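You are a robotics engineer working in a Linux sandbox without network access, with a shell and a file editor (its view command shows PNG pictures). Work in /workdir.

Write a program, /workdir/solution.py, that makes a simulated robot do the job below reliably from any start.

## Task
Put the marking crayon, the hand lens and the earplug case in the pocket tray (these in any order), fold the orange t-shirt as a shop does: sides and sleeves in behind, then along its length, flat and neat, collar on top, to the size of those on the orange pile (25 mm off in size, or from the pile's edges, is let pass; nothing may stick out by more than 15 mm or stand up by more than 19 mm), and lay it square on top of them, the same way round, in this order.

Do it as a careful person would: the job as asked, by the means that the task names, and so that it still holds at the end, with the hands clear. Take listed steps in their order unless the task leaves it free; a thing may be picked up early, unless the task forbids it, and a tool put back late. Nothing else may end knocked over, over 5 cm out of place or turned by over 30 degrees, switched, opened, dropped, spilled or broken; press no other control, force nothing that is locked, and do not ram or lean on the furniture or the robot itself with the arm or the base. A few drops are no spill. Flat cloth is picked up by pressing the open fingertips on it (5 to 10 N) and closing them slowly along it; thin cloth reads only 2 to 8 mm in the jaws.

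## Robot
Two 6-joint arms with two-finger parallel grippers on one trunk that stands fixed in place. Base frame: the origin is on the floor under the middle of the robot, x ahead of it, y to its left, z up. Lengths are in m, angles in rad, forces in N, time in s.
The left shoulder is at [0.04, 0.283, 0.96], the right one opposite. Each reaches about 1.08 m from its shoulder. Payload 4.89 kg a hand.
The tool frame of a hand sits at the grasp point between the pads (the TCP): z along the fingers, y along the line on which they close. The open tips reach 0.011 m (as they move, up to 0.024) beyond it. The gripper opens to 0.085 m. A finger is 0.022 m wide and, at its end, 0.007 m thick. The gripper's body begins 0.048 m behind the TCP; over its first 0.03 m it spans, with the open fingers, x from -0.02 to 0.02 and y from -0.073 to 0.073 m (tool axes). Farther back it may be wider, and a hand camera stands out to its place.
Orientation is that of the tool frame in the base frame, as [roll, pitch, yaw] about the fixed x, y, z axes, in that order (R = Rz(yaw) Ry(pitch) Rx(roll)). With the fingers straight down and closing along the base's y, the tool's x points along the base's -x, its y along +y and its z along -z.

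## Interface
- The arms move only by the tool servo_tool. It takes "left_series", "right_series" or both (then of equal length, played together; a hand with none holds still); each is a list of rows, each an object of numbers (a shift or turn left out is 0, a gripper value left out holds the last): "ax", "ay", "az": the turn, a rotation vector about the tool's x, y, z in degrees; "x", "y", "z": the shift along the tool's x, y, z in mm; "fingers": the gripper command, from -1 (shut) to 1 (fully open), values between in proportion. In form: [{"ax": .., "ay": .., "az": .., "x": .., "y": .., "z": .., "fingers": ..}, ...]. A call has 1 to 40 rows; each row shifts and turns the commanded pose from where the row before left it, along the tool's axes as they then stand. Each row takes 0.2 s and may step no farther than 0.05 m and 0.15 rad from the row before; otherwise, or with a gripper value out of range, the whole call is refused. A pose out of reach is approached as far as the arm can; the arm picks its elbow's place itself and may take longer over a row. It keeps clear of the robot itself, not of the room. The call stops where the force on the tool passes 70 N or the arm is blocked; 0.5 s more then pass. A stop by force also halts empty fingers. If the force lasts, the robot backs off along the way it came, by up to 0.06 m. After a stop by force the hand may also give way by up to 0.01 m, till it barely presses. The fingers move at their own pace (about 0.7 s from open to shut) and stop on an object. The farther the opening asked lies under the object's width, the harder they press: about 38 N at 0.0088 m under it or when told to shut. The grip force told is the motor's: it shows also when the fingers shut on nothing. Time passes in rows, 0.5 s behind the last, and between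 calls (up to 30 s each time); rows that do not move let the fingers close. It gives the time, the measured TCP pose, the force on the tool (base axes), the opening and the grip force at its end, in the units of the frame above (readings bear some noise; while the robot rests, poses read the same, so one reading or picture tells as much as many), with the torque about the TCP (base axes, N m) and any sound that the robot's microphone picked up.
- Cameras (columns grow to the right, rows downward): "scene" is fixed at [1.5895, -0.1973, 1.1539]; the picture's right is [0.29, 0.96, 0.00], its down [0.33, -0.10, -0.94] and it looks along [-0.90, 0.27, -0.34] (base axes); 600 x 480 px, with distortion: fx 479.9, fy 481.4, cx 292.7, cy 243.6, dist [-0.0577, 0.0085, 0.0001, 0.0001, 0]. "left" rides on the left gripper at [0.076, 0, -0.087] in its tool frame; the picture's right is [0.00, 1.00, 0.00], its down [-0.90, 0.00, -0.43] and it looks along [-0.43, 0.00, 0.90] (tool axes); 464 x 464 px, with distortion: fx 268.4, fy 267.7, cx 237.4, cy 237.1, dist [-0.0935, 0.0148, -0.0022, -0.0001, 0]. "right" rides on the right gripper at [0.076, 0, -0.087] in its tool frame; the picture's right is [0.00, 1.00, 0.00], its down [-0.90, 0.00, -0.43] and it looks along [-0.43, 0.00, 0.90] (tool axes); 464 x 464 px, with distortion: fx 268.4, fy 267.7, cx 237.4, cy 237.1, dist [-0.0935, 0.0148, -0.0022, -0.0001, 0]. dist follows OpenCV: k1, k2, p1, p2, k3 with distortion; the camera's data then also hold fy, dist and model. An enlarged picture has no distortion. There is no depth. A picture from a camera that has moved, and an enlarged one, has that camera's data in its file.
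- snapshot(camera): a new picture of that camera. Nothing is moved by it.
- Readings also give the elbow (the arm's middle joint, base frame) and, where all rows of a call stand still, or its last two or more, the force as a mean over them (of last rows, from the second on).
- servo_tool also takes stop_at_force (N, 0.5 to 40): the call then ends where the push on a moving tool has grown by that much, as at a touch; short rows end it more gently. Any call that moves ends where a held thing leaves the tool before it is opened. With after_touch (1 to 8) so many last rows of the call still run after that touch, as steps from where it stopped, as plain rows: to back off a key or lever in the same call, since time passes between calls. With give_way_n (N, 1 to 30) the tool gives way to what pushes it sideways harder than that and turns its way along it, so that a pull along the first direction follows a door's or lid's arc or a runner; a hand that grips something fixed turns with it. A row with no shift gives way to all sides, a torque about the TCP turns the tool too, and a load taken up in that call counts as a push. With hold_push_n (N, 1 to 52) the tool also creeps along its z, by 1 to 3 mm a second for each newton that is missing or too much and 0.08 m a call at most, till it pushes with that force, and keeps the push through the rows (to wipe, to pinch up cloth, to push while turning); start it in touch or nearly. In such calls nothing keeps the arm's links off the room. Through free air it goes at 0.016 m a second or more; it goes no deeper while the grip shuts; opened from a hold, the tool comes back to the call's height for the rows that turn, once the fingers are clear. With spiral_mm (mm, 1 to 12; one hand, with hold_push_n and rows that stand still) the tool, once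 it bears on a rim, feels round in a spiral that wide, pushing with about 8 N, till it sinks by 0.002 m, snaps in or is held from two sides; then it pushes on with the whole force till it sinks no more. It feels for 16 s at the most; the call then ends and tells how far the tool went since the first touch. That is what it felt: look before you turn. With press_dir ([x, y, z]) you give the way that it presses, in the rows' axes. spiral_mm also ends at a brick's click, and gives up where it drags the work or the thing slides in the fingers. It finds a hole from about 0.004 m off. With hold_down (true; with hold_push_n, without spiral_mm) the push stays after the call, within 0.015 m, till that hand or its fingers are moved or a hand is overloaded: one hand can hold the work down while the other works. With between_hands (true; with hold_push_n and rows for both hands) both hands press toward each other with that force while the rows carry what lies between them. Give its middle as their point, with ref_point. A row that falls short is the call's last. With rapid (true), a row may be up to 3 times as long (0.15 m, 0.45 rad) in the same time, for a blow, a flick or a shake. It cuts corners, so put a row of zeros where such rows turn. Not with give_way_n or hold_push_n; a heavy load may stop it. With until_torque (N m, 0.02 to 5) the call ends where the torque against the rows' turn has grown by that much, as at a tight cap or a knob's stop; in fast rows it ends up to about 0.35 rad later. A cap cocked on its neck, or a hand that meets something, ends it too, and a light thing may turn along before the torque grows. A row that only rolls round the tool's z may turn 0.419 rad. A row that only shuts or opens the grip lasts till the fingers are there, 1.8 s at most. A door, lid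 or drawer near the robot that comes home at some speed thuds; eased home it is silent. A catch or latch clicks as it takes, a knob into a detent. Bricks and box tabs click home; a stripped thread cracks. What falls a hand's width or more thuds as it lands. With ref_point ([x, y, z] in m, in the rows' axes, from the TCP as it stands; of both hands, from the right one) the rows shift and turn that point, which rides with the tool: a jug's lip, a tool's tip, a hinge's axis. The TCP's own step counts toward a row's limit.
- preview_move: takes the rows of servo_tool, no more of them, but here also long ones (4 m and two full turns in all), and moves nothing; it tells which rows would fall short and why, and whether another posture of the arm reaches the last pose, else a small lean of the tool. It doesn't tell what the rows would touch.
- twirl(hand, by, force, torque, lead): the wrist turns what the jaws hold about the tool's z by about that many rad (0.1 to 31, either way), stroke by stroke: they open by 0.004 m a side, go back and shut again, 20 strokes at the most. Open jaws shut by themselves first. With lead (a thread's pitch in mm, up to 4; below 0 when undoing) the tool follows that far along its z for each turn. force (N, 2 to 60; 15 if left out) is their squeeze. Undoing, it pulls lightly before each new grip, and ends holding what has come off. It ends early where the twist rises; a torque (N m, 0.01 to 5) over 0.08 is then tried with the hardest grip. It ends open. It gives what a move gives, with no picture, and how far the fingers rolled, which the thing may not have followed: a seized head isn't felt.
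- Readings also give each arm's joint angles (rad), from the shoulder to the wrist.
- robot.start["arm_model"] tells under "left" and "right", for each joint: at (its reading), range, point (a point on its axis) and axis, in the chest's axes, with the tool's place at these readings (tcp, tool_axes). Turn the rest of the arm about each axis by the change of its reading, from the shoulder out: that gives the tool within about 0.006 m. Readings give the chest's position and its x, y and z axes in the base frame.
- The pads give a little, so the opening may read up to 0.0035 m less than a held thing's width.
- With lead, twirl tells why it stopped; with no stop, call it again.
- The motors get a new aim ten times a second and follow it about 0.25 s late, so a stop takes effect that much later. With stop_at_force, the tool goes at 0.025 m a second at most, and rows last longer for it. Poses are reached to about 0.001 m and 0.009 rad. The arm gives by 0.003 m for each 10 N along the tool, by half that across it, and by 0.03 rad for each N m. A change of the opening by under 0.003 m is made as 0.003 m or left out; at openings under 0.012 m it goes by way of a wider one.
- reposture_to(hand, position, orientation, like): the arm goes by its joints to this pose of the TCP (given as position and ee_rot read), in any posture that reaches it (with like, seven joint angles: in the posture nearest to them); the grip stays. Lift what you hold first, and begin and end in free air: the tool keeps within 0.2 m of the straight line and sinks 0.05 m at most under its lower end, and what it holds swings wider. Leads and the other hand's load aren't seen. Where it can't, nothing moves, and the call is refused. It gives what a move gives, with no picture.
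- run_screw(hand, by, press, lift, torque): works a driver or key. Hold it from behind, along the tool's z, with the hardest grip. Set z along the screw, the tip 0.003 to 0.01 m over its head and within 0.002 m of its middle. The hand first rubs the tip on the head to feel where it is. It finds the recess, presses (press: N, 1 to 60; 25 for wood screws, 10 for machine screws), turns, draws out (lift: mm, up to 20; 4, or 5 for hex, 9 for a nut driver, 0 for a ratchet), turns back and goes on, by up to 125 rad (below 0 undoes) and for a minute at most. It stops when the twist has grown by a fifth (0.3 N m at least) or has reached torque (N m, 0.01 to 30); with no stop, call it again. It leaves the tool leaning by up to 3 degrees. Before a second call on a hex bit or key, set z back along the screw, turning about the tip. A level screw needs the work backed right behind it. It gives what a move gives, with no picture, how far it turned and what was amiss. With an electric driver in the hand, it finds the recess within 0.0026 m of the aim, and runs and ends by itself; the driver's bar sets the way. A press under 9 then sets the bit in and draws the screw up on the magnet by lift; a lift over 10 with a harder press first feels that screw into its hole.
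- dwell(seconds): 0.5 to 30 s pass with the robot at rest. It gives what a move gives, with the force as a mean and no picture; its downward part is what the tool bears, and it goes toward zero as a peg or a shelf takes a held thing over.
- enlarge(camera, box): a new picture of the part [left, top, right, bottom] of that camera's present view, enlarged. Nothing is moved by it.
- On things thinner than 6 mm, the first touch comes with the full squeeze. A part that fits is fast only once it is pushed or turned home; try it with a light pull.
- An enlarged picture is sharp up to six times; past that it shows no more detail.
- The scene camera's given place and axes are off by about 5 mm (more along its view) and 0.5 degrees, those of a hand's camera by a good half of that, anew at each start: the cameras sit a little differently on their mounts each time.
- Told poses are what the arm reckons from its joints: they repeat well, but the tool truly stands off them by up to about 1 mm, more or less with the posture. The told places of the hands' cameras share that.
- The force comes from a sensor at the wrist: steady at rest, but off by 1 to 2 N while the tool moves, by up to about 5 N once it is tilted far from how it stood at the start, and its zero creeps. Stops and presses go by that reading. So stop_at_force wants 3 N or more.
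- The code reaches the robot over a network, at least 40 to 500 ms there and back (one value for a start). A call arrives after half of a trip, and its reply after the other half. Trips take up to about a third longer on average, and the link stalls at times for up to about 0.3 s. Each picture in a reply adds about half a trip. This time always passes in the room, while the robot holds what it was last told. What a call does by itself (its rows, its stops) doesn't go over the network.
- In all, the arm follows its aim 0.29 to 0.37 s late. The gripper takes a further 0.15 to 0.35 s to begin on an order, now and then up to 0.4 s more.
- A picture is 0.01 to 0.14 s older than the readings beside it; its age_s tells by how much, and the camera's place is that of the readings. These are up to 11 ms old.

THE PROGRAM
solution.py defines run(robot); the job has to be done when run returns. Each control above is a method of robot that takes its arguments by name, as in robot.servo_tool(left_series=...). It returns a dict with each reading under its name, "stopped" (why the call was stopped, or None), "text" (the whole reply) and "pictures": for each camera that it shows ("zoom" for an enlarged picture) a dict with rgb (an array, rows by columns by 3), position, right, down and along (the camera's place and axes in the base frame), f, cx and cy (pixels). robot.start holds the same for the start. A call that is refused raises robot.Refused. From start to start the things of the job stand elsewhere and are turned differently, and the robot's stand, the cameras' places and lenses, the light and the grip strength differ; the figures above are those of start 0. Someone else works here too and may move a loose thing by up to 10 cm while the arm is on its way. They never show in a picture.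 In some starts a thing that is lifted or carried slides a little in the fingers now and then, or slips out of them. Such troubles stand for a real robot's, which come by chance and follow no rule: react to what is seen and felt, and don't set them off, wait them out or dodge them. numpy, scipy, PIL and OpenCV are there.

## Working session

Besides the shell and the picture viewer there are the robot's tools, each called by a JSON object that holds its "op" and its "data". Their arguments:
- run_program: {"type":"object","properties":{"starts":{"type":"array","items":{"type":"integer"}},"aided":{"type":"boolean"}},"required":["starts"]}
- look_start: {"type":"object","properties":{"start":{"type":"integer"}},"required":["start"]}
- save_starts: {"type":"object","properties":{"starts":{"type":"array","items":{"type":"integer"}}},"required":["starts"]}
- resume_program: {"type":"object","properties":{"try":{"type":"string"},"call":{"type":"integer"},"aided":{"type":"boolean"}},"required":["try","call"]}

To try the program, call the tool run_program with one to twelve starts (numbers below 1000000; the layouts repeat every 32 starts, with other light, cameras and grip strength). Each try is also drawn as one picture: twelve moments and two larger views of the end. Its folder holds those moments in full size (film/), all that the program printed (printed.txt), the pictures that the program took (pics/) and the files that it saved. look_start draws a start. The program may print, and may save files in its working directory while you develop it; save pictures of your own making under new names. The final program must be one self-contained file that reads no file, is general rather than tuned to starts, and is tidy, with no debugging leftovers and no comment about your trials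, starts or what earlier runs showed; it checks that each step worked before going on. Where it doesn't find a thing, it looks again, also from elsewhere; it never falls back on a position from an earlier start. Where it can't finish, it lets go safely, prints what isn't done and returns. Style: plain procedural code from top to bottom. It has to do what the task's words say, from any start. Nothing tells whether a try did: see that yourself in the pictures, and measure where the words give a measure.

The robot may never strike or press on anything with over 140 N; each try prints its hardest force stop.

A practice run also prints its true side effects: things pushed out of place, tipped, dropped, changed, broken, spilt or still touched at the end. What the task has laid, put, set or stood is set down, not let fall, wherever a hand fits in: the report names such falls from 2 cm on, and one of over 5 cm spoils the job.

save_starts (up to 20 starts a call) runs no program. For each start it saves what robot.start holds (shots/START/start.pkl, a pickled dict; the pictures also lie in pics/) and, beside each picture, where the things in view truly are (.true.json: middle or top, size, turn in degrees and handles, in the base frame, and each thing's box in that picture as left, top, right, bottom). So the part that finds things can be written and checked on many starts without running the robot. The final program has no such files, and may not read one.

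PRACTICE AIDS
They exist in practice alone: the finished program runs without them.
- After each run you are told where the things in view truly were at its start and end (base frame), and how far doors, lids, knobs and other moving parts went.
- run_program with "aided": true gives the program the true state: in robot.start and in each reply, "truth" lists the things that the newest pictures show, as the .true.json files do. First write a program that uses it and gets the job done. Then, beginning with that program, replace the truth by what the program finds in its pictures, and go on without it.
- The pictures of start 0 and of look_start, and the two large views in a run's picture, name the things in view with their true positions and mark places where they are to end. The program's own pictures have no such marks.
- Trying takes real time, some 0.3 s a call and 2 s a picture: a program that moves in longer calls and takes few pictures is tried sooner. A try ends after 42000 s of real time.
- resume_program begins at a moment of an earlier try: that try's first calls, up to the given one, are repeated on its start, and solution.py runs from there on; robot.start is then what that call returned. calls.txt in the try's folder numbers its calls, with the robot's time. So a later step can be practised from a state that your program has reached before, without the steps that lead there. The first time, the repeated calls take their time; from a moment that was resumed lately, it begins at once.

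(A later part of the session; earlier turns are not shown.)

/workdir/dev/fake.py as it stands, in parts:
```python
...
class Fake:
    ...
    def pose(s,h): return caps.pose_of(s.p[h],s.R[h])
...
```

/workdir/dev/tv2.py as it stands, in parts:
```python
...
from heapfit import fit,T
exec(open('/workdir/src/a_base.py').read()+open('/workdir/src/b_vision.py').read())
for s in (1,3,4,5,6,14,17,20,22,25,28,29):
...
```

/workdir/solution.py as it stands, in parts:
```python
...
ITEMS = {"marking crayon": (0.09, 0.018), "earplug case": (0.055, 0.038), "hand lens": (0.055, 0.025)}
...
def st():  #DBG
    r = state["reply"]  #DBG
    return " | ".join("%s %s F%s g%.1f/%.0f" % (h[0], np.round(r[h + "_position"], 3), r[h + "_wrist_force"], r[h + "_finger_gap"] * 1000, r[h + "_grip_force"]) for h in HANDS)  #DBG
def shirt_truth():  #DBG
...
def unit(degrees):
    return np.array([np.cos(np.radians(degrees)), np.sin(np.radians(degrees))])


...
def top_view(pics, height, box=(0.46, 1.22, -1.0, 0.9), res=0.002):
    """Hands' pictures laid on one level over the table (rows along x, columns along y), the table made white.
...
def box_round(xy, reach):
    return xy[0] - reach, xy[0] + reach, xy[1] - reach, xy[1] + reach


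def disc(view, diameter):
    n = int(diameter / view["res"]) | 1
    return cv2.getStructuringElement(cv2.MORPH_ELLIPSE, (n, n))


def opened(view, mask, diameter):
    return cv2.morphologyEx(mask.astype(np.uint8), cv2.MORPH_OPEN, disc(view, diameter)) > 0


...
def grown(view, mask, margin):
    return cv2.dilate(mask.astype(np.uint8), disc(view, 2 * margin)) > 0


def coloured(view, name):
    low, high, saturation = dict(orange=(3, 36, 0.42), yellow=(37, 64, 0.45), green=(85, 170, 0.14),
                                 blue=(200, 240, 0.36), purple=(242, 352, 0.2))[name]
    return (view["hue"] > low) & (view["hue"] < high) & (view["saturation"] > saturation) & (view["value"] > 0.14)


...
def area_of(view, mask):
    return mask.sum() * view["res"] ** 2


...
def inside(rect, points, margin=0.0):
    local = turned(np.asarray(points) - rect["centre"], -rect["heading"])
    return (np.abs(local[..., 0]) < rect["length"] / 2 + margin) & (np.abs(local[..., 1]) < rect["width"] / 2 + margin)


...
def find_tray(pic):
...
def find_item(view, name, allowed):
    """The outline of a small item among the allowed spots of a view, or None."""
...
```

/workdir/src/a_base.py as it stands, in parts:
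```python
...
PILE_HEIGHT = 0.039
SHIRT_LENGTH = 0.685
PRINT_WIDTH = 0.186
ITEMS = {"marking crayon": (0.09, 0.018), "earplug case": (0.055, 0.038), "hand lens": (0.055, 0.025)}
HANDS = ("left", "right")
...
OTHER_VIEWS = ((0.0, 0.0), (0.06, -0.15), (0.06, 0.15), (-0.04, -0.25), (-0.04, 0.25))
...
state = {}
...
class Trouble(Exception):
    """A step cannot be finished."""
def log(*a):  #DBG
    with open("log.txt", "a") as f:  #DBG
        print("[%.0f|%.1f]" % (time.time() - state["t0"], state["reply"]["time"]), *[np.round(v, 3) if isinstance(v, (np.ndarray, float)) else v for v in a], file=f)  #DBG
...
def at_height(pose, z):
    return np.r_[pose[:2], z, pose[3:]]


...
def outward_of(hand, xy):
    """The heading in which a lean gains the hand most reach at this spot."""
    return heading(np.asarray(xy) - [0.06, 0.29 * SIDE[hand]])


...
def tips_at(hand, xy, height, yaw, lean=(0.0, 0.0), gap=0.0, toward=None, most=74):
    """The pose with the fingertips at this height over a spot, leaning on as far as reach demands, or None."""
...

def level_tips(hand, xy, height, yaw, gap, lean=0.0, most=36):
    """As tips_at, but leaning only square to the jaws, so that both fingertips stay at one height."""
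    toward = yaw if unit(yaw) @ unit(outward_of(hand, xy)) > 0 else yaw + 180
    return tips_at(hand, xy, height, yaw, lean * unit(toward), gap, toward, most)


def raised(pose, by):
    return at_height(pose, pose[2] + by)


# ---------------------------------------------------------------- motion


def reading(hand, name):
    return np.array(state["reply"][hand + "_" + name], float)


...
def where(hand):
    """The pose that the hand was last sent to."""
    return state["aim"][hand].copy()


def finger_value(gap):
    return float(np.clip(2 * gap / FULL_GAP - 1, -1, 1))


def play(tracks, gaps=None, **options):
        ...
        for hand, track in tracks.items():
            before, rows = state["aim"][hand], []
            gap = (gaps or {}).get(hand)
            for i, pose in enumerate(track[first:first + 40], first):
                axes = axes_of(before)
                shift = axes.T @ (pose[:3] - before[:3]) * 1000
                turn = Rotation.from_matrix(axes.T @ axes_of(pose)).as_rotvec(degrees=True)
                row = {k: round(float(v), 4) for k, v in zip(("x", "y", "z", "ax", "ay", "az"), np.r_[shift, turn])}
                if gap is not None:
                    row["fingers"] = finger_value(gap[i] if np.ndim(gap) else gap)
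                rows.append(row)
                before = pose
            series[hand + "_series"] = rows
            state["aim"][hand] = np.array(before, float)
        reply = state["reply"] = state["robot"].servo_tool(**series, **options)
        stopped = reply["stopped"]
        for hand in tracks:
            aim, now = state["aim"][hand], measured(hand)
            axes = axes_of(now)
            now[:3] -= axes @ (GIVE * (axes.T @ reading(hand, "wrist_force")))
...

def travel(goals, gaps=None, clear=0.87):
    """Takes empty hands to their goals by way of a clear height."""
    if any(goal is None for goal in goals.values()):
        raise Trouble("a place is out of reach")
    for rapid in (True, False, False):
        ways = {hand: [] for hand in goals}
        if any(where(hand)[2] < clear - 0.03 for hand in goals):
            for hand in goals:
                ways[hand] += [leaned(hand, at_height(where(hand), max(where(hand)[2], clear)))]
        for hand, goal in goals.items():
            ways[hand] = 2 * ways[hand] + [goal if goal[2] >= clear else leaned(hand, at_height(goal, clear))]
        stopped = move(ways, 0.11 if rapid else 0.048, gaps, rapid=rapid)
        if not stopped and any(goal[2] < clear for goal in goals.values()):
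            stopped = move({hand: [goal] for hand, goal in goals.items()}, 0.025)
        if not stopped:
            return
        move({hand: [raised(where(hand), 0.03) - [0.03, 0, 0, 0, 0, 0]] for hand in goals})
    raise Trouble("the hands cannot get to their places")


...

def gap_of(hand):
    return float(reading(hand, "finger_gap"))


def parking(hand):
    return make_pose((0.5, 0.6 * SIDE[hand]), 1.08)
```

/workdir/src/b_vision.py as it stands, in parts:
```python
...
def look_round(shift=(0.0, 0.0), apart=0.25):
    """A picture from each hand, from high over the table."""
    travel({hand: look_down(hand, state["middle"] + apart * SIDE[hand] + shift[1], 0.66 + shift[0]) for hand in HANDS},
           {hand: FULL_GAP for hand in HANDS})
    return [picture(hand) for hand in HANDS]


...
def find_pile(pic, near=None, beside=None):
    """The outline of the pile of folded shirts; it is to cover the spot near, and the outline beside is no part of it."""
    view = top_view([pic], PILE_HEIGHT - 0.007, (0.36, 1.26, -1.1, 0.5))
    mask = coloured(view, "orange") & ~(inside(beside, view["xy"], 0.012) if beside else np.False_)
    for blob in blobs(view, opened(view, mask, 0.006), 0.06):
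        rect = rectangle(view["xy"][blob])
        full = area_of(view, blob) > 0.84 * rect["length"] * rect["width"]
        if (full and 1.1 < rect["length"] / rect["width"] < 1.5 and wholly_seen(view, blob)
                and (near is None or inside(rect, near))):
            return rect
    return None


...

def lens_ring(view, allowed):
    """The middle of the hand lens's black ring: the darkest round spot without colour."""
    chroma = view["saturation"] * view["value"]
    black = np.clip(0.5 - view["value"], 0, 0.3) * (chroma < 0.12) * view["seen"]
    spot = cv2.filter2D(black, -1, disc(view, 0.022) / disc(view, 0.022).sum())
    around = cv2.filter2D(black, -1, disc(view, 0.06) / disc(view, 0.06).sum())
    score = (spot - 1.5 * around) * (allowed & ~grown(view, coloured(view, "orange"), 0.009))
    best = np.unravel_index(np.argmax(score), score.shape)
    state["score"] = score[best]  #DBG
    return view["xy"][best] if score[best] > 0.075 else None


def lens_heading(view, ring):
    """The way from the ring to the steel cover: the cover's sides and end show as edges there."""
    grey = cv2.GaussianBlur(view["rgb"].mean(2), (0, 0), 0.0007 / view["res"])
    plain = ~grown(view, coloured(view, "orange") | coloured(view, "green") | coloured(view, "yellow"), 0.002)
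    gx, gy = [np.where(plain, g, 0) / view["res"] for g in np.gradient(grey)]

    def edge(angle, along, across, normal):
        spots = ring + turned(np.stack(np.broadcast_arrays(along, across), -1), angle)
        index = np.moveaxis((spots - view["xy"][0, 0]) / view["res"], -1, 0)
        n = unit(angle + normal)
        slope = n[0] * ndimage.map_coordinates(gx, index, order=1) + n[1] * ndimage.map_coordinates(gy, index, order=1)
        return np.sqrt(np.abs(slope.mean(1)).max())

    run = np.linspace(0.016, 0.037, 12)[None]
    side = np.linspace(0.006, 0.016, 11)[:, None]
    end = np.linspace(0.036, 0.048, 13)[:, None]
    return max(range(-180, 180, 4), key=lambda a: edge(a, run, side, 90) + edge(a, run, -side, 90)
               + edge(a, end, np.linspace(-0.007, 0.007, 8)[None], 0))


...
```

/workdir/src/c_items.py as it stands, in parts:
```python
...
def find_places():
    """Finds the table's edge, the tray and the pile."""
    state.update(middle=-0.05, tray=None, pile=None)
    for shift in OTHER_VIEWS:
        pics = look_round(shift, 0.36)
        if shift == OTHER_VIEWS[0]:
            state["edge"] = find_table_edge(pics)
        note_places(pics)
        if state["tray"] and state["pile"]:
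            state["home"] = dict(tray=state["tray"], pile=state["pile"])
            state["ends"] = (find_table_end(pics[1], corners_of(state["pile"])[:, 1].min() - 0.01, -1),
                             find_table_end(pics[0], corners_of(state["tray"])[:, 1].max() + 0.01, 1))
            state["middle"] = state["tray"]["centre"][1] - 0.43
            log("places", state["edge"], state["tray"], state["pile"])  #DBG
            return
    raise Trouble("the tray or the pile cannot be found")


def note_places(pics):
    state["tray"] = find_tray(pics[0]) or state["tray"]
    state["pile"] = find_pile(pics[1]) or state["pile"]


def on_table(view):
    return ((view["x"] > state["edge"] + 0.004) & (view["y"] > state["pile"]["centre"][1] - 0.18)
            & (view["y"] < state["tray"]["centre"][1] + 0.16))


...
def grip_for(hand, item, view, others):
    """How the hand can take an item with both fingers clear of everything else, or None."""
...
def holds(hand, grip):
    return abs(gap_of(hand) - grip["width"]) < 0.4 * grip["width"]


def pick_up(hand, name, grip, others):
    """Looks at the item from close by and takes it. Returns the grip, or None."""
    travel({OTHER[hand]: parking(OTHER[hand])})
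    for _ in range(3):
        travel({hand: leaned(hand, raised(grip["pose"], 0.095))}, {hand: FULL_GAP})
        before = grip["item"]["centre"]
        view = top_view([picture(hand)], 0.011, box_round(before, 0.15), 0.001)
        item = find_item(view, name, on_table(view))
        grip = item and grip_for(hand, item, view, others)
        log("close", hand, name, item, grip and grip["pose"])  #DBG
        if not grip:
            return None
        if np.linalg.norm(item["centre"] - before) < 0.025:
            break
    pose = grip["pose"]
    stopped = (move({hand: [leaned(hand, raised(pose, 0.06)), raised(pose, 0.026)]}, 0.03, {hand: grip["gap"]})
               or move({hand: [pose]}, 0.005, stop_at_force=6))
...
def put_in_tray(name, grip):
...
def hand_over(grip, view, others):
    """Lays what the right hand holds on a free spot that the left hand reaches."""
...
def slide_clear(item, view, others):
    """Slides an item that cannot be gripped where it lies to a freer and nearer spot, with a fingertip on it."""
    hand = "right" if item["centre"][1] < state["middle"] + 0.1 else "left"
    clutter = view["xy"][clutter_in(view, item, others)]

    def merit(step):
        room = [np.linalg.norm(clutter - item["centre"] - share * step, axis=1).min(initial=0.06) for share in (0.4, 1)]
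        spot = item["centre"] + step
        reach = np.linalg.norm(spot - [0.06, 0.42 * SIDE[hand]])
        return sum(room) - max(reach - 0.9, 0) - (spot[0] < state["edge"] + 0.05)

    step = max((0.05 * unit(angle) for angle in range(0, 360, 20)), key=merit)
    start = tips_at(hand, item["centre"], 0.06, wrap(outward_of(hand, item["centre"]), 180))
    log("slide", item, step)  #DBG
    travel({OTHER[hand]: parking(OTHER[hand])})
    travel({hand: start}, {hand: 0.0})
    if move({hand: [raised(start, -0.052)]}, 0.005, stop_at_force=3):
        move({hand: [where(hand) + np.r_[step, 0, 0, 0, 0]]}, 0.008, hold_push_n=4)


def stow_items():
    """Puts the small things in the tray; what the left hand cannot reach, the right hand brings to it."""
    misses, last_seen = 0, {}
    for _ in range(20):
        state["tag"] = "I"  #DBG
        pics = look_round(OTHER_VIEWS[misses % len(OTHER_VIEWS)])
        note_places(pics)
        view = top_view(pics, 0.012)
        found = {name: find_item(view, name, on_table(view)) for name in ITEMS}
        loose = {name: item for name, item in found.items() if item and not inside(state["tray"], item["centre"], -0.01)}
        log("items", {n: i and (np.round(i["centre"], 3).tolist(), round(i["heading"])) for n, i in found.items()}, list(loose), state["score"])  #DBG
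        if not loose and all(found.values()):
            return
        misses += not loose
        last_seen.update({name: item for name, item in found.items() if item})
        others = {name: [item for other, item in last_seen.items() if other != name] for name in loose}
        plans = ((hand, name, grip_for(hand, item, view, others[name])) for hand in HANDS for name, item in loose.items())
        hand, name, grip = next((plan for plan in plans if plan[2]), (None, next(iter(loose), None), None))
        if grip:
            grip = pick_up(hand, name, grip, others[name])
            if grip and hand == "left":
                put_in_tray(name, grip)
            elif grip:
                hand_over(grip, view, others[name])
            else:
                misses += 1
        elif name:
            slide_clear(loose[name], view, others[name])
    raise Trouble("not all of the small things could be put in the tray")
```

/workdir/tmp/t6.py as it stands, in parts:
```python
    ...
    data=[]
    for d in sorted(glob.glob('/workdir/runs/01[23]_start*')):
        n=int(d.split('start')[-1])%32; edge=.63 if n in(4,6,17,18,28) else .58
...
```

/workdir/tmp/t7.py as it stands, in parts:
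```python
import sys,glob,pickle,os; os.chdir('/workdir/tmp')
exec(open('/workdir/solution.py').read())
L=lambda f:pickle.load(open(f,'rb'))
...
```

```bash
cd /workdir && python3 - <<'E'
import glob,re,numpy as np
for d in sorted(glob.glob('runs/013_start*')):
    L=open(d+'/log.txt').read().splitlines()
    out=[]
    for l in L:
        if '] places' in l or '] pile ' in l:
            m=re.findall(r"'length': ([\d.]+), 'width': ([\d.]+), 'heading': ([-\d.]+)",l)[-1]; out.append('%.3fx%.3f@%.0f'%tuple(map(float,m)))
    room=[l.split('room')[1] for l in L if '] room' in l]
    hem=[l.split('hem')[1] for l in L if '] hem' in l]
    p=[l.split('pinch')[1][:34] for l in L if '] pinch' in l]
    tr=[re.findall(r"array\(\[([^\]]*)",l)[0] for l in L if '] tray {' in l]
    print(d[-3:],*out[:3],room[0][:14],'|',p[3] if len(p)>3 else '',tr[-1:] )
E
sed -n 1,12p runs/013_start520/log.txt | cut -c1-250; grep -E 'room|tray|pinch|laid|taut' runs/013_start520/log.txt | cut -c1-200 | tail -32
```

```text
384 0.364x0.287@7  0.335 -0.005  |  [[0.866, 0.324], [0.63, 0.332]] [ ['0.76099487, 0.47241974']
419 0.367x0.294@-8  0.231 -0.061  |  [[0.86, 0.228], [0.624, 0.232]] [ ['0.72335956, 0.34483597']
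454 0.361x0.277@-7  0.279 0.007 ( |  [[0.92, 0.27], [0.69, 0.294]] [[0 []
481 0.360x0.277@-5  0.351 -0.003  |  [[0.858, 0.344], [0.634, 0.34]] [ ['0.78548651, 0.47090936']
520 0.361x0.288@-2  0.243 -0.126  |  [[0.863, 0.256], [0.623, 0.254]]  ['0.84997638, 0.34608646']
549 0.359x0.279@-4 0.364x0.280@-4  0.36 0.166 (n |  [[0.867, 0.402], [0.62, 0.426]] [ []
593 0.362x0.282@3  0.28 -0.095 ( |  [[0.915, 0.28], [0.681, 0.296]] [ ['0.79855292, 0.40501172']
622 0.363x0.280@-4 0.361x0.280@-3  0.36 0.061 (n |  [[0.864, 0.35], [0.624, 0.342]] [ []
668 0.358x0.285@6 0.357x0.279@4 0.359x0.279@4  0.216 -0.084  |  [[0.916, 0.198], [0.675, 0.174]]  ['0.89136444, 0.24340594']
694 0.359x0.277@-8 0.356x0.276@-7  0.346 0.038 ( |  [[0.868, 0.346], [0.639, 0.338]]  []
723 0.365x0.289@-8  0.29 -0.072 ( |  [[0.861, 0.266], [0.633, 0.268]]  ['0.72186487, 0.40981082']
765 0.364x0.288@7  0.327 -0.014  |  [[0.86, 0.336], [0.624, 0.33]] [[ ['0.91517804, 0.47315765']
[0|0.0] 4 {'d': 0.045, 'h': 0.008, 'adir': 90, 'far': 0.44, 'wipe': 0.02, 'egap': 0.055, 'einset': 0.024, 'ewipe': 0.025}
[14|5.5] places 0.582 {'centre': array([0.85302936, 0.19497224]), 'length': 0.2244226837158203, 'width': 0.1436556396484375, 'heading': 1.6365771293640137} {'centre': array([ 0.82976355, -0.74491614]), 'length': 0.3614383850097656, 'width': 0.2880425
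[21|8.6] items {'marking crayon': ([0.699, -0.445], 0), 'earplug case': ([0.867, -0.5], -72), 'hand lens': ([0.956, -0.476], -40)} ['marking crayon', 'earplug case', 'hand lens'] 0.14767486
[32|15.7] close right marking crayon {'centre': array([ 0.7035, -0.4455]), 'length': 0.09, 'width': 0.018, 'heading': 0.0} [ 0.704 -0.446  0.768  0.     0.     0.   ]
[41|22.0] picked l [0.503 0.597 1.078] F[0.2, 0.4, -0.6] g85.3/0 | r [ 0.703 -0.446  0.782] F[0.4, 0.2, -1.4] g18.7/20
[41|22.0] relay [ 0.632 -0.274] [  0.632  -0.274   0.768 -44.597   0.      0.   ]
[52|27.6] set down 0.768 l [0.502 0.597 1.078] F[-0.4, 0.4, -0.6] g85.3/0 | r [ 0.633 -0.274  0.768] F[-0.1, 0.6, 0.1] g18.7/20
[65|34.2] items {'marking crayon': ([0.629, -0.273], -45), 'earplug case': ([0.867, -0.501], -72), 'hand lens': ([0.954, -0.474], -40)} ['marking crayon', 'earplug case', 'hand lens'] 0.12976767
[75|41.2] close left marking crayon {'centre': array([ 0.63044116, -0.27408746]), 'length': 0.09, 'width': 0.018, 'heading': -44.23609924316406} [  0.63   -0.274   0.768 -44.236   0.     -0.   ]
[86|46.9] picked l [ 0.631 -0.274  0.782] F[0.5, -0.2, -0.8] g18.7/21 | r [ 0.5   -0.601  1.081] F[0.0, 0.6, -0.5] g85.3/0
[95|50.2] tray check 0.0
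[101|53.5] set down 0.772 l [0.791 0.194 0.77 ] F[0.6, 0.2, 0.0] g18.7/21 | r [ 0.5   -0.601  1.081] F[-0.4, 0.4, -0.7] g85.3/0
[95|50.2] tray check 0.0
[184|98.3] tray check 0.0
[375|152.3] tray check 0.0
[437|175.6] tray check 0.0
[497|194.8] tray drawn l [0.848 0.399 0.776] F[0.0, 0.2, -0.2] g0.0/20 | r [ 0.66  -0.484  1.22 ] F[-0.6, 0.4, -1.1] g85.3/0
[507|198.8] tray {'centre': array([0.84997638, 0.34608646]), 'length': 0.22442523193359376, 'width': 0.14101016235351563, 'heading': 1.2453643083572388}
[507|198.8] room 0.243 -0.126 (np.float64(-0.9067507910043953), np.float64(0.4219754952676985))
[516|201.5] pinch [[0.842, 0.112], [0.754, -0.357]] [[0.84, 0.11, 0.77, -87.92, 0.0, -0.0], [0.75, -0.36, 0.77, 92.08, 0.0, -0.0]]
[907|215.7] taut 0.54 2.0
[1133|221.2] laid [  0.967   0.224   0.774 -90.098   2.096  -0.29 ] [ 0.966 -0.317  0.773 89.988 -0.32   0.   ]
[1326|229.0] pinch [[0.649, 0.144], [0.736, -0.388]] [[0.65, 0.14, 0.77, -80.71, 0.0, -0.0], [0.74, -0.39, 0.77, 99.29, 0.0, -0.0]]
[2012|248.6] taut 0.543 0.55
[2088|250.3] taut 0.548 0.6
[2127|251.2] taut 0.553 0.75
[2169|252.0] taut 0.558 0.8
[2215|252.9] taut 0.563 0.95
[2505|259.2] laid [  1.016   0.244   0.772 -89.819  13.901  -0.882] [ 1.019 -0.329  0.773 89.647 11.89  -0.65 ]
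[2641|265.8] pinch [[0.679, 0.246], [0.61, -0.26]] [[0.68, 0.25, 0.77, -90.0, 0.0, -0.0], [0.61, -0.26, 0.77, 90.0, 0.0, 0.0]]
[4644|306.9] Claid l [0.661 0.246 0.78 ] F[-0.5, -0.2, 0.1] g3.2/24 | r [ 0.731 -0.259  0.779] F[-0.2, 0.2, 1.0] g4.5/3 [[0.657, 0.259, 0.755], [0.797, 0.252, 0.757], [0.715, -0.296, 0.749], [0.707, -
[4844|312.1] strip {'centre': array([ 0.74792921, -0.04261741]), 'heading': np.float64(90.91599775044445), 'length': np.float64(0.6295649231031075), 'width': np.float64(0.29231295512891275), 'stray': 
[4844|312.1] pinch [[0.863, 0.256], [0.623, 0.254]] [[0.86, 0.26, 0.77, 0.92, 0.0, 0.0], [0.61, 0.25, 0.77, 0.92, 30.0, 0.48]]
```

```bash
cd /workdir && cat > tmp/t8.py <<'E'
import sys,glob,pickle,os; os.chdir('/workdir/tmp')
exec(open('/workdir/solution.py').read())
L=lambda f:pickle.load(open(f,'rb'))
R=[];cells=[]
for d in sorted(glob.glob('/workdir/runs/01[23]_start*')):
    seen=set()
    for f in sorted(glob.glob(d+'/p*_I_left.pkl')):
        p,t=L(f)
        if p['position'][2]<1.25: continue
        T={x['name']:x for x in t}
        tray=find_tray(p)
        if not tray: print('no tray',f); continue
        has={n:(n in T and inside(tray,np.array(T[n]['centre'][:2]))) for n in ITEMS}
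        key=tuple(has.values())+(round(p['position'][1],2),)
        if key in seen: continue
        seen.add(key)
        view=top_view([p],0.012,box_round(tray['centre'],0.15))
        inner=inside(tray,view['xy'],-0.014)
        odd=inner&~coloured(view,'blue'); got={}
        for n in ('marking crayon','earplug case'):
            it=got[n]=find_item(view,n,inside(tray,view['xy']))
            if it: odd&=~inside(it,view['xy'],0.007)
            if bool(it)!=bool(has[n]): print('WRONG',n,f,has[n])
        a=area_of(view,opened(view,odd,0.006)); R.append((has['hand lens'],a))
        if (has['hand lens'] and a<0.0006) or (not has['hand lens'] and a>0.0001):
            im=np.clip(view['rgb'][:150,:150,::-1]*170,0,255).astype(np.uint8).copy(); cv2.putText(im,'%d %.1f'%(has['hand lens'],a*1e4),(1,11),0,.4,(0,255,0),1); cells.append(im)
R=np.array(R,float)
for k in (0,1): print(k,(R[:,0]==k).sum(),np.percentile(R[R[:,0]==k,1],[0,10,50,90,100])*1e4)
if cells:
    while len(cells)%8: cells.append(cells[0]*0)
    cv2.imwrite('o.png',np.vstack([np.hstack(cells[i:i+8]) for i in range(0,len(cells),8)]))
print(len(cells))
E
python3 tmp/t8.py
```

```text
no tray /workdir/runs/012_start0/p019_I_left.pkl
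no tray /workdir/runs/012_start0/p022_I_left.pkl
no tray /workdir/runs/012_start0/p036_I_left.pkl
no tray /workdir/runs/012_start0/p050_I_left.pkl
no tray /workdir/runs/012_start135/p022_I_left.pkl
no tray /workdir/runs/012_start135/p025_I_left.pkl
no tray /workdir/runs/012_start135/p047_I_left.pkl
no tray /workdir/runs/012_start169/p022_I_left.pkl
no tray /workdir/runs/012_start169/p043_I_left.pkl
no tray /workdir/runs/012_start235/p019_I_left.pkl
no tray /workdir/runs/012_start235/p034_I_left.pkl
no tray /workdir/runs/012_start235/p057_I_left.pkl
no tray /workdir/runs/012_start301/p018_I_left.pkl
no tray /workdir/runs/012_start301/p033_I_left.pkl
no tray /workdir/runs/012_start301/p048_I_left.pkl
no tray /workdir/runs/012_start301/p063_I_left.pkl
no tray /workdir/runs/012_start33/p022_I_left.pkl
no tray /workdir/runs/012_start33/p036_I_left.pkl
no tray /workdir/runs/012_start33/p050_I_left.pkl
no tray /workdir/runs/012_start367/p016_I_left.pkl
no tray /workdir/runs/012_start367/p019_I_left.pkl
no tray /workdir/runs/012_start367/p025_I_left.pkl
no tray /workdir/runs/012_start367/p032_I_left.pkl
no tray /workdir/runs/012_start367/p038_I_left.pkl
no tray /workdir/runs/012_start367/p045_I_left.pkl
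no tray /workdir/runs/012_start367/p051_I_left.pkl
no tray /workdir/runs/012_start66/p013_I_left.pkl
no tray /workdir/runs/012_start66/p019_I_left.pkl
no tray /workdir/runs/012_start66/p028_I_left.pkl
no tray /workdir/runs/012_start66/p034_I_left.pkl
no tray /workdir/runs/012_start66/p043_I_left.pkl
no tray /workdir/runs/012_start66/p049_I_left.pkl
no tray /workdir/runs/012_start66/p058_I_left.pkl
no tray /workdir/runs/013_start419/p027_I_left.pkl
no tray /workdir/runs/013_start419/p031_I_left.pkl
no tray /workdir/runs/013_start481/p033_I_left.pkl
no tray /workdir/runs/013_start481/p047_I_left.pkl
no tray /workdir/runs/013_start481/p061_I_left.pkl
no tray /workdir/runs/013_start694/p022_I_left.pkl
no tray /workdir/runs/013_start694/p028_I_left.pkl
no tray /workdir/runs/013_start694/p036_I_left.pkl
no tray /workdir/runs/013_start694/p042_I_left.pkl
no tray /workdir/runs/013_start694/p050_I_left.pkl
no tray /workdir/runs/013_start694/p056_I_left.pkl
no tray /workdir/runs/013_start723/p023_I_left.pkl
no tray /workdir/runs/013_start765/p037_I_left.pkl
no tray /workdir/runs/013_start765/p041_I_left.pkl
0 115 [ 0.     0.     0.     1.648 14.   ]
1 16 [ 9.84  9.96 11.3  13.8  13.96]
16
```

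View /workdir/tmp/o.png

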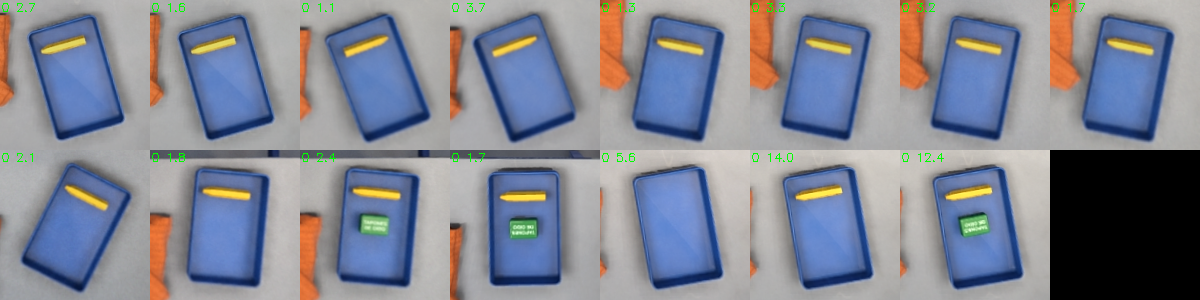

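```bash
cd /workdir && sed -i 's/inner=inside(tray,view\[.xy.\],-0.014)/inner=inside(tray,view["xy"],-0.018)/; s/odd=inner&~coloured(view,.blue.)/odd=inner\&((view["saturation"]<0.24)|(view["value"]<0.25))/; s/if not tray: print(.no tray.,f); continue/if not tray: continue/' tmp/t8.py && python3 tmp/t8.py; cat > tmp/t9.py <<'E'
import sys,glob,pickle,time,os; os.chdir('/workdir/tmp')
exec(open('/workdir/solution.py').read())
data=pickle.load(open('lens.pk','rb'))
def score(view,m):
    chroma=view["saturation"]*view["value"]
    black=np.clip(m[0]-view["value"],0,0.3)*(chroma<m[2])*view["seen"]
    spot,around=[cv2.filter2D(black,-1,disc(view,d)/disc(view,d).sum()) for d in (0.022,0.06)]
    steps=[np.round(0.024/view['res']*unit(a)).astype(int) for a in range(0,180,15)]
    fl=np.max([np.minimum(np.roll(spot,s,(0,1)),np.roll(spot,-s,(0,1))) for s in steps],0)
    return (spot-m[1]*around-fl)*~grown(view,coloured(view,"orange"),0.009)*~grown(view,~view['seen'],0.02)
for m in ((.7,1.5,.12),(.7,2,.12),(.65,1.5,.14),(.75,1.5,.14)):
    R=[]
    for f,near,v,ok,c in data:
        blue=coloured(v,'blue'); d=np.linalg.norm(v['xy']-c,axis=2)
        if blue[(d>0.03)&(d<0.04)].mean()>0.4: continue
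        s=score(v,m)*ok*~grown(v,opened(v,blue,0.02),0.03)
        if near: s=s*(d<0.06)
        R.append((near,s[d<0.03].max(),s[d>0.04].max()))
    R=np.array(R)
    print(m,*['| n%d true %s false %s wrong %d'%(k,np.round(np.percentile(R[R[:,0]==k,1],[0,3,10,50]),3),np.round(np.percentile(R[R[:,0]==k,2],[50,90,97,100]),3),((R[:,0]==k)&(R[:,2]>R[:,1])).sum()) for k in(0,1)])
E
python3 tmp/t9.py
```

```text
0 115 [0. 0. 0. 0. 0.]
1 16 [ 8.48  8.96 10.04 11.18 12.04]
0
(0.7, 1.5, 0.12) | n0 true [0.063 0.096 0.153 0.189] false [0.052 0.089 0.127 0.136] wrong 3 | n1 true [0.074 0.087 0.13  0.17 ] false [0.    0.028 0.092 0.128] wrong 0
(0.7, 2, 0.12) | n0 true [0.054 0.079 0.112 0.158] false [0.039 0.077 0.092 0.106] wrong 4 | n1 true [0.059 0.066 0.084 0.135] false [0.    0.014 0.064 0.082] wrong 0
(0.65, 1.5, 0.14) | n0 true [0.055 0.094 0.158 0.187] false [0.051 0.081 0.133 0.142] wrong 3 | n1 true [0.053 0.082 0.135 0.17 ] false [0.001 0.025 0.095 0.121] wrong 0
(0.75, 1.5, 0.14) | n0 true [0.062 0.094 0.136 0.185] false [0.063 0.102 0.126 0.135] wrong 4 | n1 true [0.079 0.083 0.107 0.16 ] false [0.    0.024 0.074 0.131] wrong 1
```

```bash
cd /workdir && cp -r src tmp/src_013 && python3 - <<'E'
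import re
p='src/a_base.py'; t=open(p).read()
t=t.replace('''SHIRT_LENGTH = 0.685
PRINT_WIDTH = 0.186
''','''SHIRT_LENGTH = 0.665
PRINT_WIDTH = 0.186
PRINT_TO_SHOULDER = 0.205
''')
t=t.replace('''def level_tips(hand, xy, height, yaw, gap, lean=0.0, most=36):
    """As tips_at, but leaning only square to the jaws, so that both fingertips stay at one height."""
    toward = yaw if unit(yaw) @ unit(outward_of(hand, xy)) > 0 else yaw + 180
    return tips_at(hand, xy, height, yaw, lean * unit(toward), gap, toward, most)
''','''def level_tips(hand, xy, height, yaw, gap, lean=(0.0, 0.0), most=36):
    """As tips_at, but leaning on only square to the jaws, so that neither fingertip rises over the other."""
    toward = yaw if unit(yaw) @ unit(outward_of(hand, xy)) > 0 else yaw + 180
    return tips_at(hand, xy, height, yaw, lean, gap, toward, most)
''')
t=t.replace('clear=0.87','clear=0.885')
t=t.replace('''def gap_of(hand):
    return float(reading(hand, "finger_gap"))
''','''def gap_of(hand):
    return float(reading(hand, "finger_gap"))


def grips_something(hand):
    return gap_of(hand) > 0.0012 and state["gap"][hand] < gap_of(hand) - 0.001
''')
t=t.replace('''                if gap is not None:
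                    row["fingers"] = finger_value(gap[i] if np.ndim(gap) else gap)
''','''                if gap is not None:
                    state["gap"][hand] = gap[i] if np.ndim(gap) else gap
                    row["fingers"] = finger_value(state["gap"][hand])
''')
t=t.replace('''def raised(pose, by):
    return at_height(pose, pose[2] + by)
''','''def raised(pose, by):
    return at_height(pose, pose[2] + by)


def shifted(pose, step, up=0.0):
    return pose + np.r_[step, up, 0, 0, 0]
''')
open(p,'w').write(t)

p='src/b_vision.py'; t=open(p).read()
a=t.index('def lens_ring'); b=t.index('def lens_heading')
t=t[:a]+'''def lens_ring(view, allowed):
    """The middle of the hand lens's black ring: the darkest round spot without colour that is no part of a line."""
    chroma = view["saturation"] * view["value"]
    black = np.clip(0.7 - view["value"], 0, 0.3) * (chroma < 0.12) * view["seen"]
    spot, around = [cv2.filter2D(black, -1, disc(view, size) / disc(view, size).sum()) for size in (0.022, 0.06)]
    steps = [np.round(0.024 / view["res"] * unit(angle)).astype(int) for angle in range(0, 180, 15)]
    flanked = np.max([np.minimum(np.roll(spot, step, (0, 1)), np.roll(spot, -step, (0, 1))) for step in steps], 0)
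    fair = allowed & ~grown(view, coloured(view, "orange"), 0.009) & ~grown(view, ~view["seen"], 0.02)
    score = (spot - 1.5 * around - flanked) * fair
    best = np.unravel_index(np.argmax(score), score.shape)
    state["score"] = score[best]  #DBG
    return view["xy"][best] if score[best] > 0.055 else None


'''+t[b:]
t+='''

def items_in_tray(view):
    """The names of the small things in the tray. The lens shows on its blue floor as a patch of steel and black."""
    tray, names = state["tray"], []
    patch = inside(tray, view["xy"], -0.018) & ((view["saturation"] < 0.24) | (view["value"] < 0.25))
    for name in ("marking crayon", "earplug case"):
        item = find_item(view, name, inside(tray, view["xy"], 0.05))
        if item and inside(tray, item["centre"], -0.01):
            names.append(name)
            patch &= ~inside(item, view["xy"], 0.007)
    if 0.0004 < area_of(view, opened(view, patch, 0.006)) < 0.0025:
        names.append("hand lens")
    return names
'''
t=t.replace('''    view = top_view([pic], PILE_HEIGHT - 0.007, (0.36, 1.26, -1.1, 0.5))''','''    view = top_view([pic], state["pile_height"] - 0.007, (0.36, 1.26, -1.1, 0.5))''')
open(p,'w').write(t)

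p='src/c_items.py'; t=open(p).read()
t=t.replace('state.update(middle=-0.05, tray=None, pile=None)','state.update(middle=-0.05, tray=None, pile=None, pile_height=PILE_HEIGHT)')
t=t.replace('''            state["middle"] = state["tray"]["centre"][1] - 0.43
''','''            state["middle"] = state["tray"]["centre"][1] - 0.43
            state["size"] = state["pile"]["length"], min(state["pile"]["width"], 0.775 * state["pile"]["length"])
''')
t=t.replace('''def note_places(pics):
    state["tray"] = find_tray(pics[0]) or state["tray"]
    state["pile"] = find_pile(pics[1]) or state["pile"]
''','''def note_places(pics):
    """Takes the places of tray and pile from a look round. Tells whether the tray is in view."""
    tray = find_tray(pics[0])
    state["tray"] = tray or state["tray"]
    state["pile"] = find_pile(pics[1]) or state["pile"]
    return tray is not None
''')
t=t.replace('''    return abs(gap_of(hand) - grip["width"]) < 0.4 * grip["width"]
''','''    return abs(gap_of(hand) - grip["width"]) < 0.4 * grip["width"] and reading(hand, "grip_force") > 5
''')
t=t.replace('''        item = find_item(view, name, on_table(view))
        grip = item and''','''        near = np.linalg.norm(view["xy"] - before, axis=2) < (0.055 if name == "hand lens" else 0.2)
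        item = find_item(view, name, on_table(view) & near)
        grip = item and''')
t=t.replace('where(hand) + np.r_[step, 0, 0, 0, 0]','shifted(where(hand), step)')
a=t.index('def stow_items')
t=t[:a]+'''def stow_items():
    """Puts the small things in the tray; what the left hand cannot reach, the right hand brings to it."""
    misses, stowed, last_seen, in_vain = 0, [], {}, []
    for _ in range(22):
        state["tag"] = "I"  #DBG
        pics = look_round(OTHER_VIEWS[misses % len(OTHER_VIEWS)])
        view = top_view(pics, 0.012)
        if note_places(pics):
            stowed = items_in_tray(view)
        if len(stowed) == len(ITEMS):
            return
        area = {name: on_table(view) for name in ITEMS}
        area["hand lens"] &= ~inside(state["tray"], view["xy"], 0.004)
        for spot in in_vain[-2:]:
            area["hand lens"] &= np.linalg.norm(view["xy"] - spot, axis=2) > 0.045
        found = {name: find_item(view, name, area[name]) for name in ITEMS if name not in stowed}
        loose = {name: item for name, item in found.items() if item and not inside(state["tray"], item["centre"], -0.01)}
        log("items", {n: i and (np.round(i["centre"], 3).tolist(), round(i["heading"])) for n, i in found.items()}, stowed, state.get("score"))  #DBG
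        if not loose:
            misses, in_vain = misses + 1, []
            continue
        last_seen.update(loose)
        others = {name: [item for other, item in last_seen.items() if other not in [name] + stowed] for name in loose}
        plans = ((hand, name, grip_for(hand, item, view, others[name])) for hand in HANDS for name, item in loose.items())
        hand, name, grip = next((plan for plan in plans if plan[2]), (None, next(iter(loose)), None))
        if not grip:
            slide_clear(name, loose[name], view, others[name])
            continue
        grip = pick_up(hand, name, grip, others[name])
        if not grip:
            misses += 1
            in_vain += [loose[name]["centre"]] * (name == "hand lens")
        elif hand == "left":
            put_in_tray(name, grip)
            misses = 0
        else:
            hand_over(grip, view, others[name])
    raise Trouble("not all of the small things could be put in the tray")
'''
open(p,'w').write(t)
E
grep -n "slide_clear" -A22 src/c_items.py | sed -n 1,26p; grep -h -E 'slide|items' runs/013_start481/log.txt runs/013_start593/log.txt | cut -c1-230 | head -40
```

```text
182:def slide_clear(item, view, others):
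183-    """Slides an item that cannot be gripped where it lies to a freer and nearer spot, with a fingertip on it."""
184-    hand = "right" if item["centre"][1] < state["middle"] + 0.1 else "left"
185-    clutter = view["xy"][clutter_in(view, item, others)]
186-
187-    def merit(step):
188-        room = [np.linalg.norm(clutter - item["centre"] - share * step, axis=1).min(initial=0.06) for share in (0.4, 1)]
189-        spot = item["centre"] + step
190-        reach = np.linalg.norm(spot - [0.06, 0.42 * SIDE[hand]])
191-        return sum(room) - max(reach - 0.9, 0) - (spot[0] < state["edge"] + 0.05)
192-
193-    step = max((0.05 * unit(angle) for angle in range(0, 360, 20)), key=merit)
194-    start = tips_at(hand, item["centre"], 0.06, wrap(outward_of(hand, item["centre"]), 180))
195-    log("slide", item, step)  #DBG
196-    travel({OTHER[hand]: parking(OTHER[hand])})
197-    travel({hand: start}, {hand: 0.0})
198-    if move({hand: [raised(start, -0.052)]}, 0.005, stop_at_force=3):
199-        move({hand: [shifted(where(hand), step)]}, 0.008, hold_push_n=4)
200-
201-
202-def stow_items():
203-    """Puts the small things in the tray; what the left hand cannot reach, the right hand brings to it."""
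204-    misses, stowed, last_seen, in_vain = 0, [], {}, []
--
228:            slide_clear(name, loose[name], view, others[name])
229-            continue
[18|7.7] items {'marking crayon': ([0.756, -0.277], 58), 'earplug case': ([0.914, -0.211], 63), 'hand lens': ([1.081, -0.189], -16)} ['marking crayon', 'earplug case', 'hand lens'] 0.1153497
[67|35.9] items {'marking crayon': ([0.633, -0.276], -45), 'earplug case': ([0.914, -0.211], 63), 'hand lens': ([1.081, -0.189], -16)} ['marking crayon', 'earplug case', 'hand lens'] 0.11010006
[121|65.5] items {'marking crayon': ([0.728, 0.418], -82), 'earplug case': ([0.914, -0.211], 61), 'hand lens': ([1.081, -0.189], -16)} ['earplug case', 'hand lens'] 0.11692886
[169|90.1] items {'marking crayon': ([0.729, 0.417], -82), 'earplug case': ([0.634, -0.276], -45), 'hand lens': ([1.081, -0.188], -20)} ['earplug case', 'hand lens'] 0.10898246
[215|115.7] items {'marking crayon': ([0.728, 0.418], -81), 'earplug case': ([0.791, 0.428], -81), 'hand lens': ([1.081, -0.189], -16)} ['hand lens'] 0.11215327
[232|124.6] items {'marking crayon': ([0.728, 0.417], -81), 'earplug case': ([0.791, 0.429], -81), 'hand lens': ([1.079, -0.189], -16)} ['hand lens'] 0.13074982
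[255|135.2] items {'marking crayon': ([0.729, 0.417], -81), 'earplug case': ([0.791, 0.426], -81), 'hand lens': ([1.083, -0.189], -16)} ['hand lens'] 0.12439665
[256|135.2] slide {'centre': array([ 1.08269729, -0.18903853]), 'heading': -16.0, 'length': 0.055, 'width': 0.025} [-0.047 -0.017]
[283|148.9] items {'marking crayon': ([0.729, 0.417], -81), 'earplug case': ([0.792, 0.426], -82), 'hand lens': ([1.029, -0.152], -20)} ['hand lens'] 0.12599659
[350|175.3] items {'marking crayon': ([0.729, 0.418], -82), 'earplug case': ([0.791, 0.426], -81), 'hand lens': ([0.631, -0.271], -44)} ['hand lens'] 0.10746966
[374|186.1] items {'marking crayon': ([0.728, 0.418], -82), 'earplug case': ([0.792, 0.43], -82), 'hand lens': ([0.628, -0.275], -48)} ['hand lens'] 0.13623965
[395|194.7] items {'marking crayon': ([0.729, 0.416], -81), 'earplug case': ([0.793, 0.424], -81), 'hand lens': ([0.631, -0.271], -44)} ['hand lens'] 0.08520711
[422|205.2] items {'marking crayon': ([0.729, 0.418], -81), 'earplug case': ([0.792, 0.428], -81), 'hand lens': None} [] 0.0664403
[430|207.2] items {'marking crayon': ([0.728, 0.419], -82), 'earplug case': ([0.791, 0.43], -82), 'hand lens': ([0.629, -0.273], -44)} ['hand lens'] 0.10277739
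[453|215.8] items {'marking crayon': ([0.729, 0.417], -81), 'earplug case': ([0.791, 0.426], -81), 'hand lens': ([0.631, -0.271], -44)} ['hand lens'] 0.104782626
[476|226.0] items {'marking crayon': ([0.728, 0.417], -81), 'earplug case': ([0.792, 0.43], -81), 'hand lens': ([0.63, -0.275], -48)} ['hand lens'] 0.12987658
[497|235.6] items {'marking crayon': ([0.729, 0.416], -81), 'earplug case': ([0.793, 0.424], -81), 'hand lens': None} [] 0.07497706
[504|237.9] items {'marking crayon': ([0.729, 0.418], -81), 'earplug case': ([0.792, 0.428], -80), 'hand lens': None} [] 0.068471566
[512|240.8] items {'marking crayon': ([0.728, 0.418], -81), 'earplug case': ([0.791, 0.429], -82), 'hand lens': ([0.629, -0.273], -44)} ['hand lens'] 0.10977881
[545|255.1] items {'marking crayon': ([0.729, 0.417], -81), 'earplug case': ([0.792, 0.426], -82), 'hand lens': ([0.631, -0.271], -44)} ['hand lens'] 0.10845828
[568|265.4] items {'marking crayon': ([0.728, 0.417], -81), 'earplug case': ([0.792, 0.43], -81), 'hand lens': ([0.63, -0.275], -48)} ['hand lens'] 0.12909476
[28|12.2] items {'marking crayon': ([0.852, -0.373], 5), 'earplug case': ([0.955, -0.361], 8), 'hand lens': ([1.071, -0.369], 16)} ['marking crayon', 'earplug case', 'hand lens'] 0.18771037
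[142|43.5] items {'marking crayon': ([0.679, -0.231], -41), 'earplug case': ([0.955, -0.36], 8), 'hand lens': ([1.071, -0.367], 16)} ['marking crayon', 'earplug case', 'hand lens'] 0.18836375
[196|74.9] items {'marking crayon': ([0.766, 0.249], -78), 'earplug case': ([0.955, -0.361], 8), 'hand lens': ([1.073, -0.369], 16)} ['earplug case', 'hand lens'] 0.18618992
[250|104.5] items {'marking crayon': ([0.765, 0.249], -77), 'earplug case': ([0.68, -0.229], -41), 'hand lens': ([1.07, -0.368], 12)} ['earplug case', 'hand lens'] 0.1890993
[320|135.0] items {'marking crayon': ([0.765, 0.249], -77), 'earplug case': ([0.83, 0.268], -79), 'hand lens': ([1.072, -0.368], 12)} ['hand lens'] 0.19548616
[384|164.9] items {'marking crayon': ([0.765, 0.249], -77), 'earplug case': ([0.83, 0.268], -76), 'hand lens': ([1.145, -0.369], 16)} ['hand lens'] 0.16779944
[384|164.9] slide {'centre': array([ 1.14469729, -0.36896147]), 'heading': 16.0, 'length': 0.055, 'width': 0.025} [-0.05  0.  ]
[434|183.8] items {'marking crayon': ([0.765, 0.249], -77), 'earplug case': ([0.83, 0.268], -77), 'hand lens': ([1.111, -0.371], 16)} ['hand lens'] 0.18995629
[520|218.1] items {'marking crayon': ([0.765, 0.249], -77), 'earplug case': ([0.83, 0.268], -76), 'hand lens': ([0.678, -0.222], -40)} ['hand lens'] 0.11531042
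[756|255.8] items {'marking crayon': ([0.765, 0.249], -77), 'earplug case': ([0.83, 0.268], -77), 'hand lens': ([0.678, -0.224], -40)} ['hand lens'] 0.11017149
[831|286.4] items {'marking crayon': ([0.765, 0.249], -77), 'earplug case': ([0.831, 0.268], -77), 'hand lens': ([0.892, 0.281], -76)} [] 0.16620955
```

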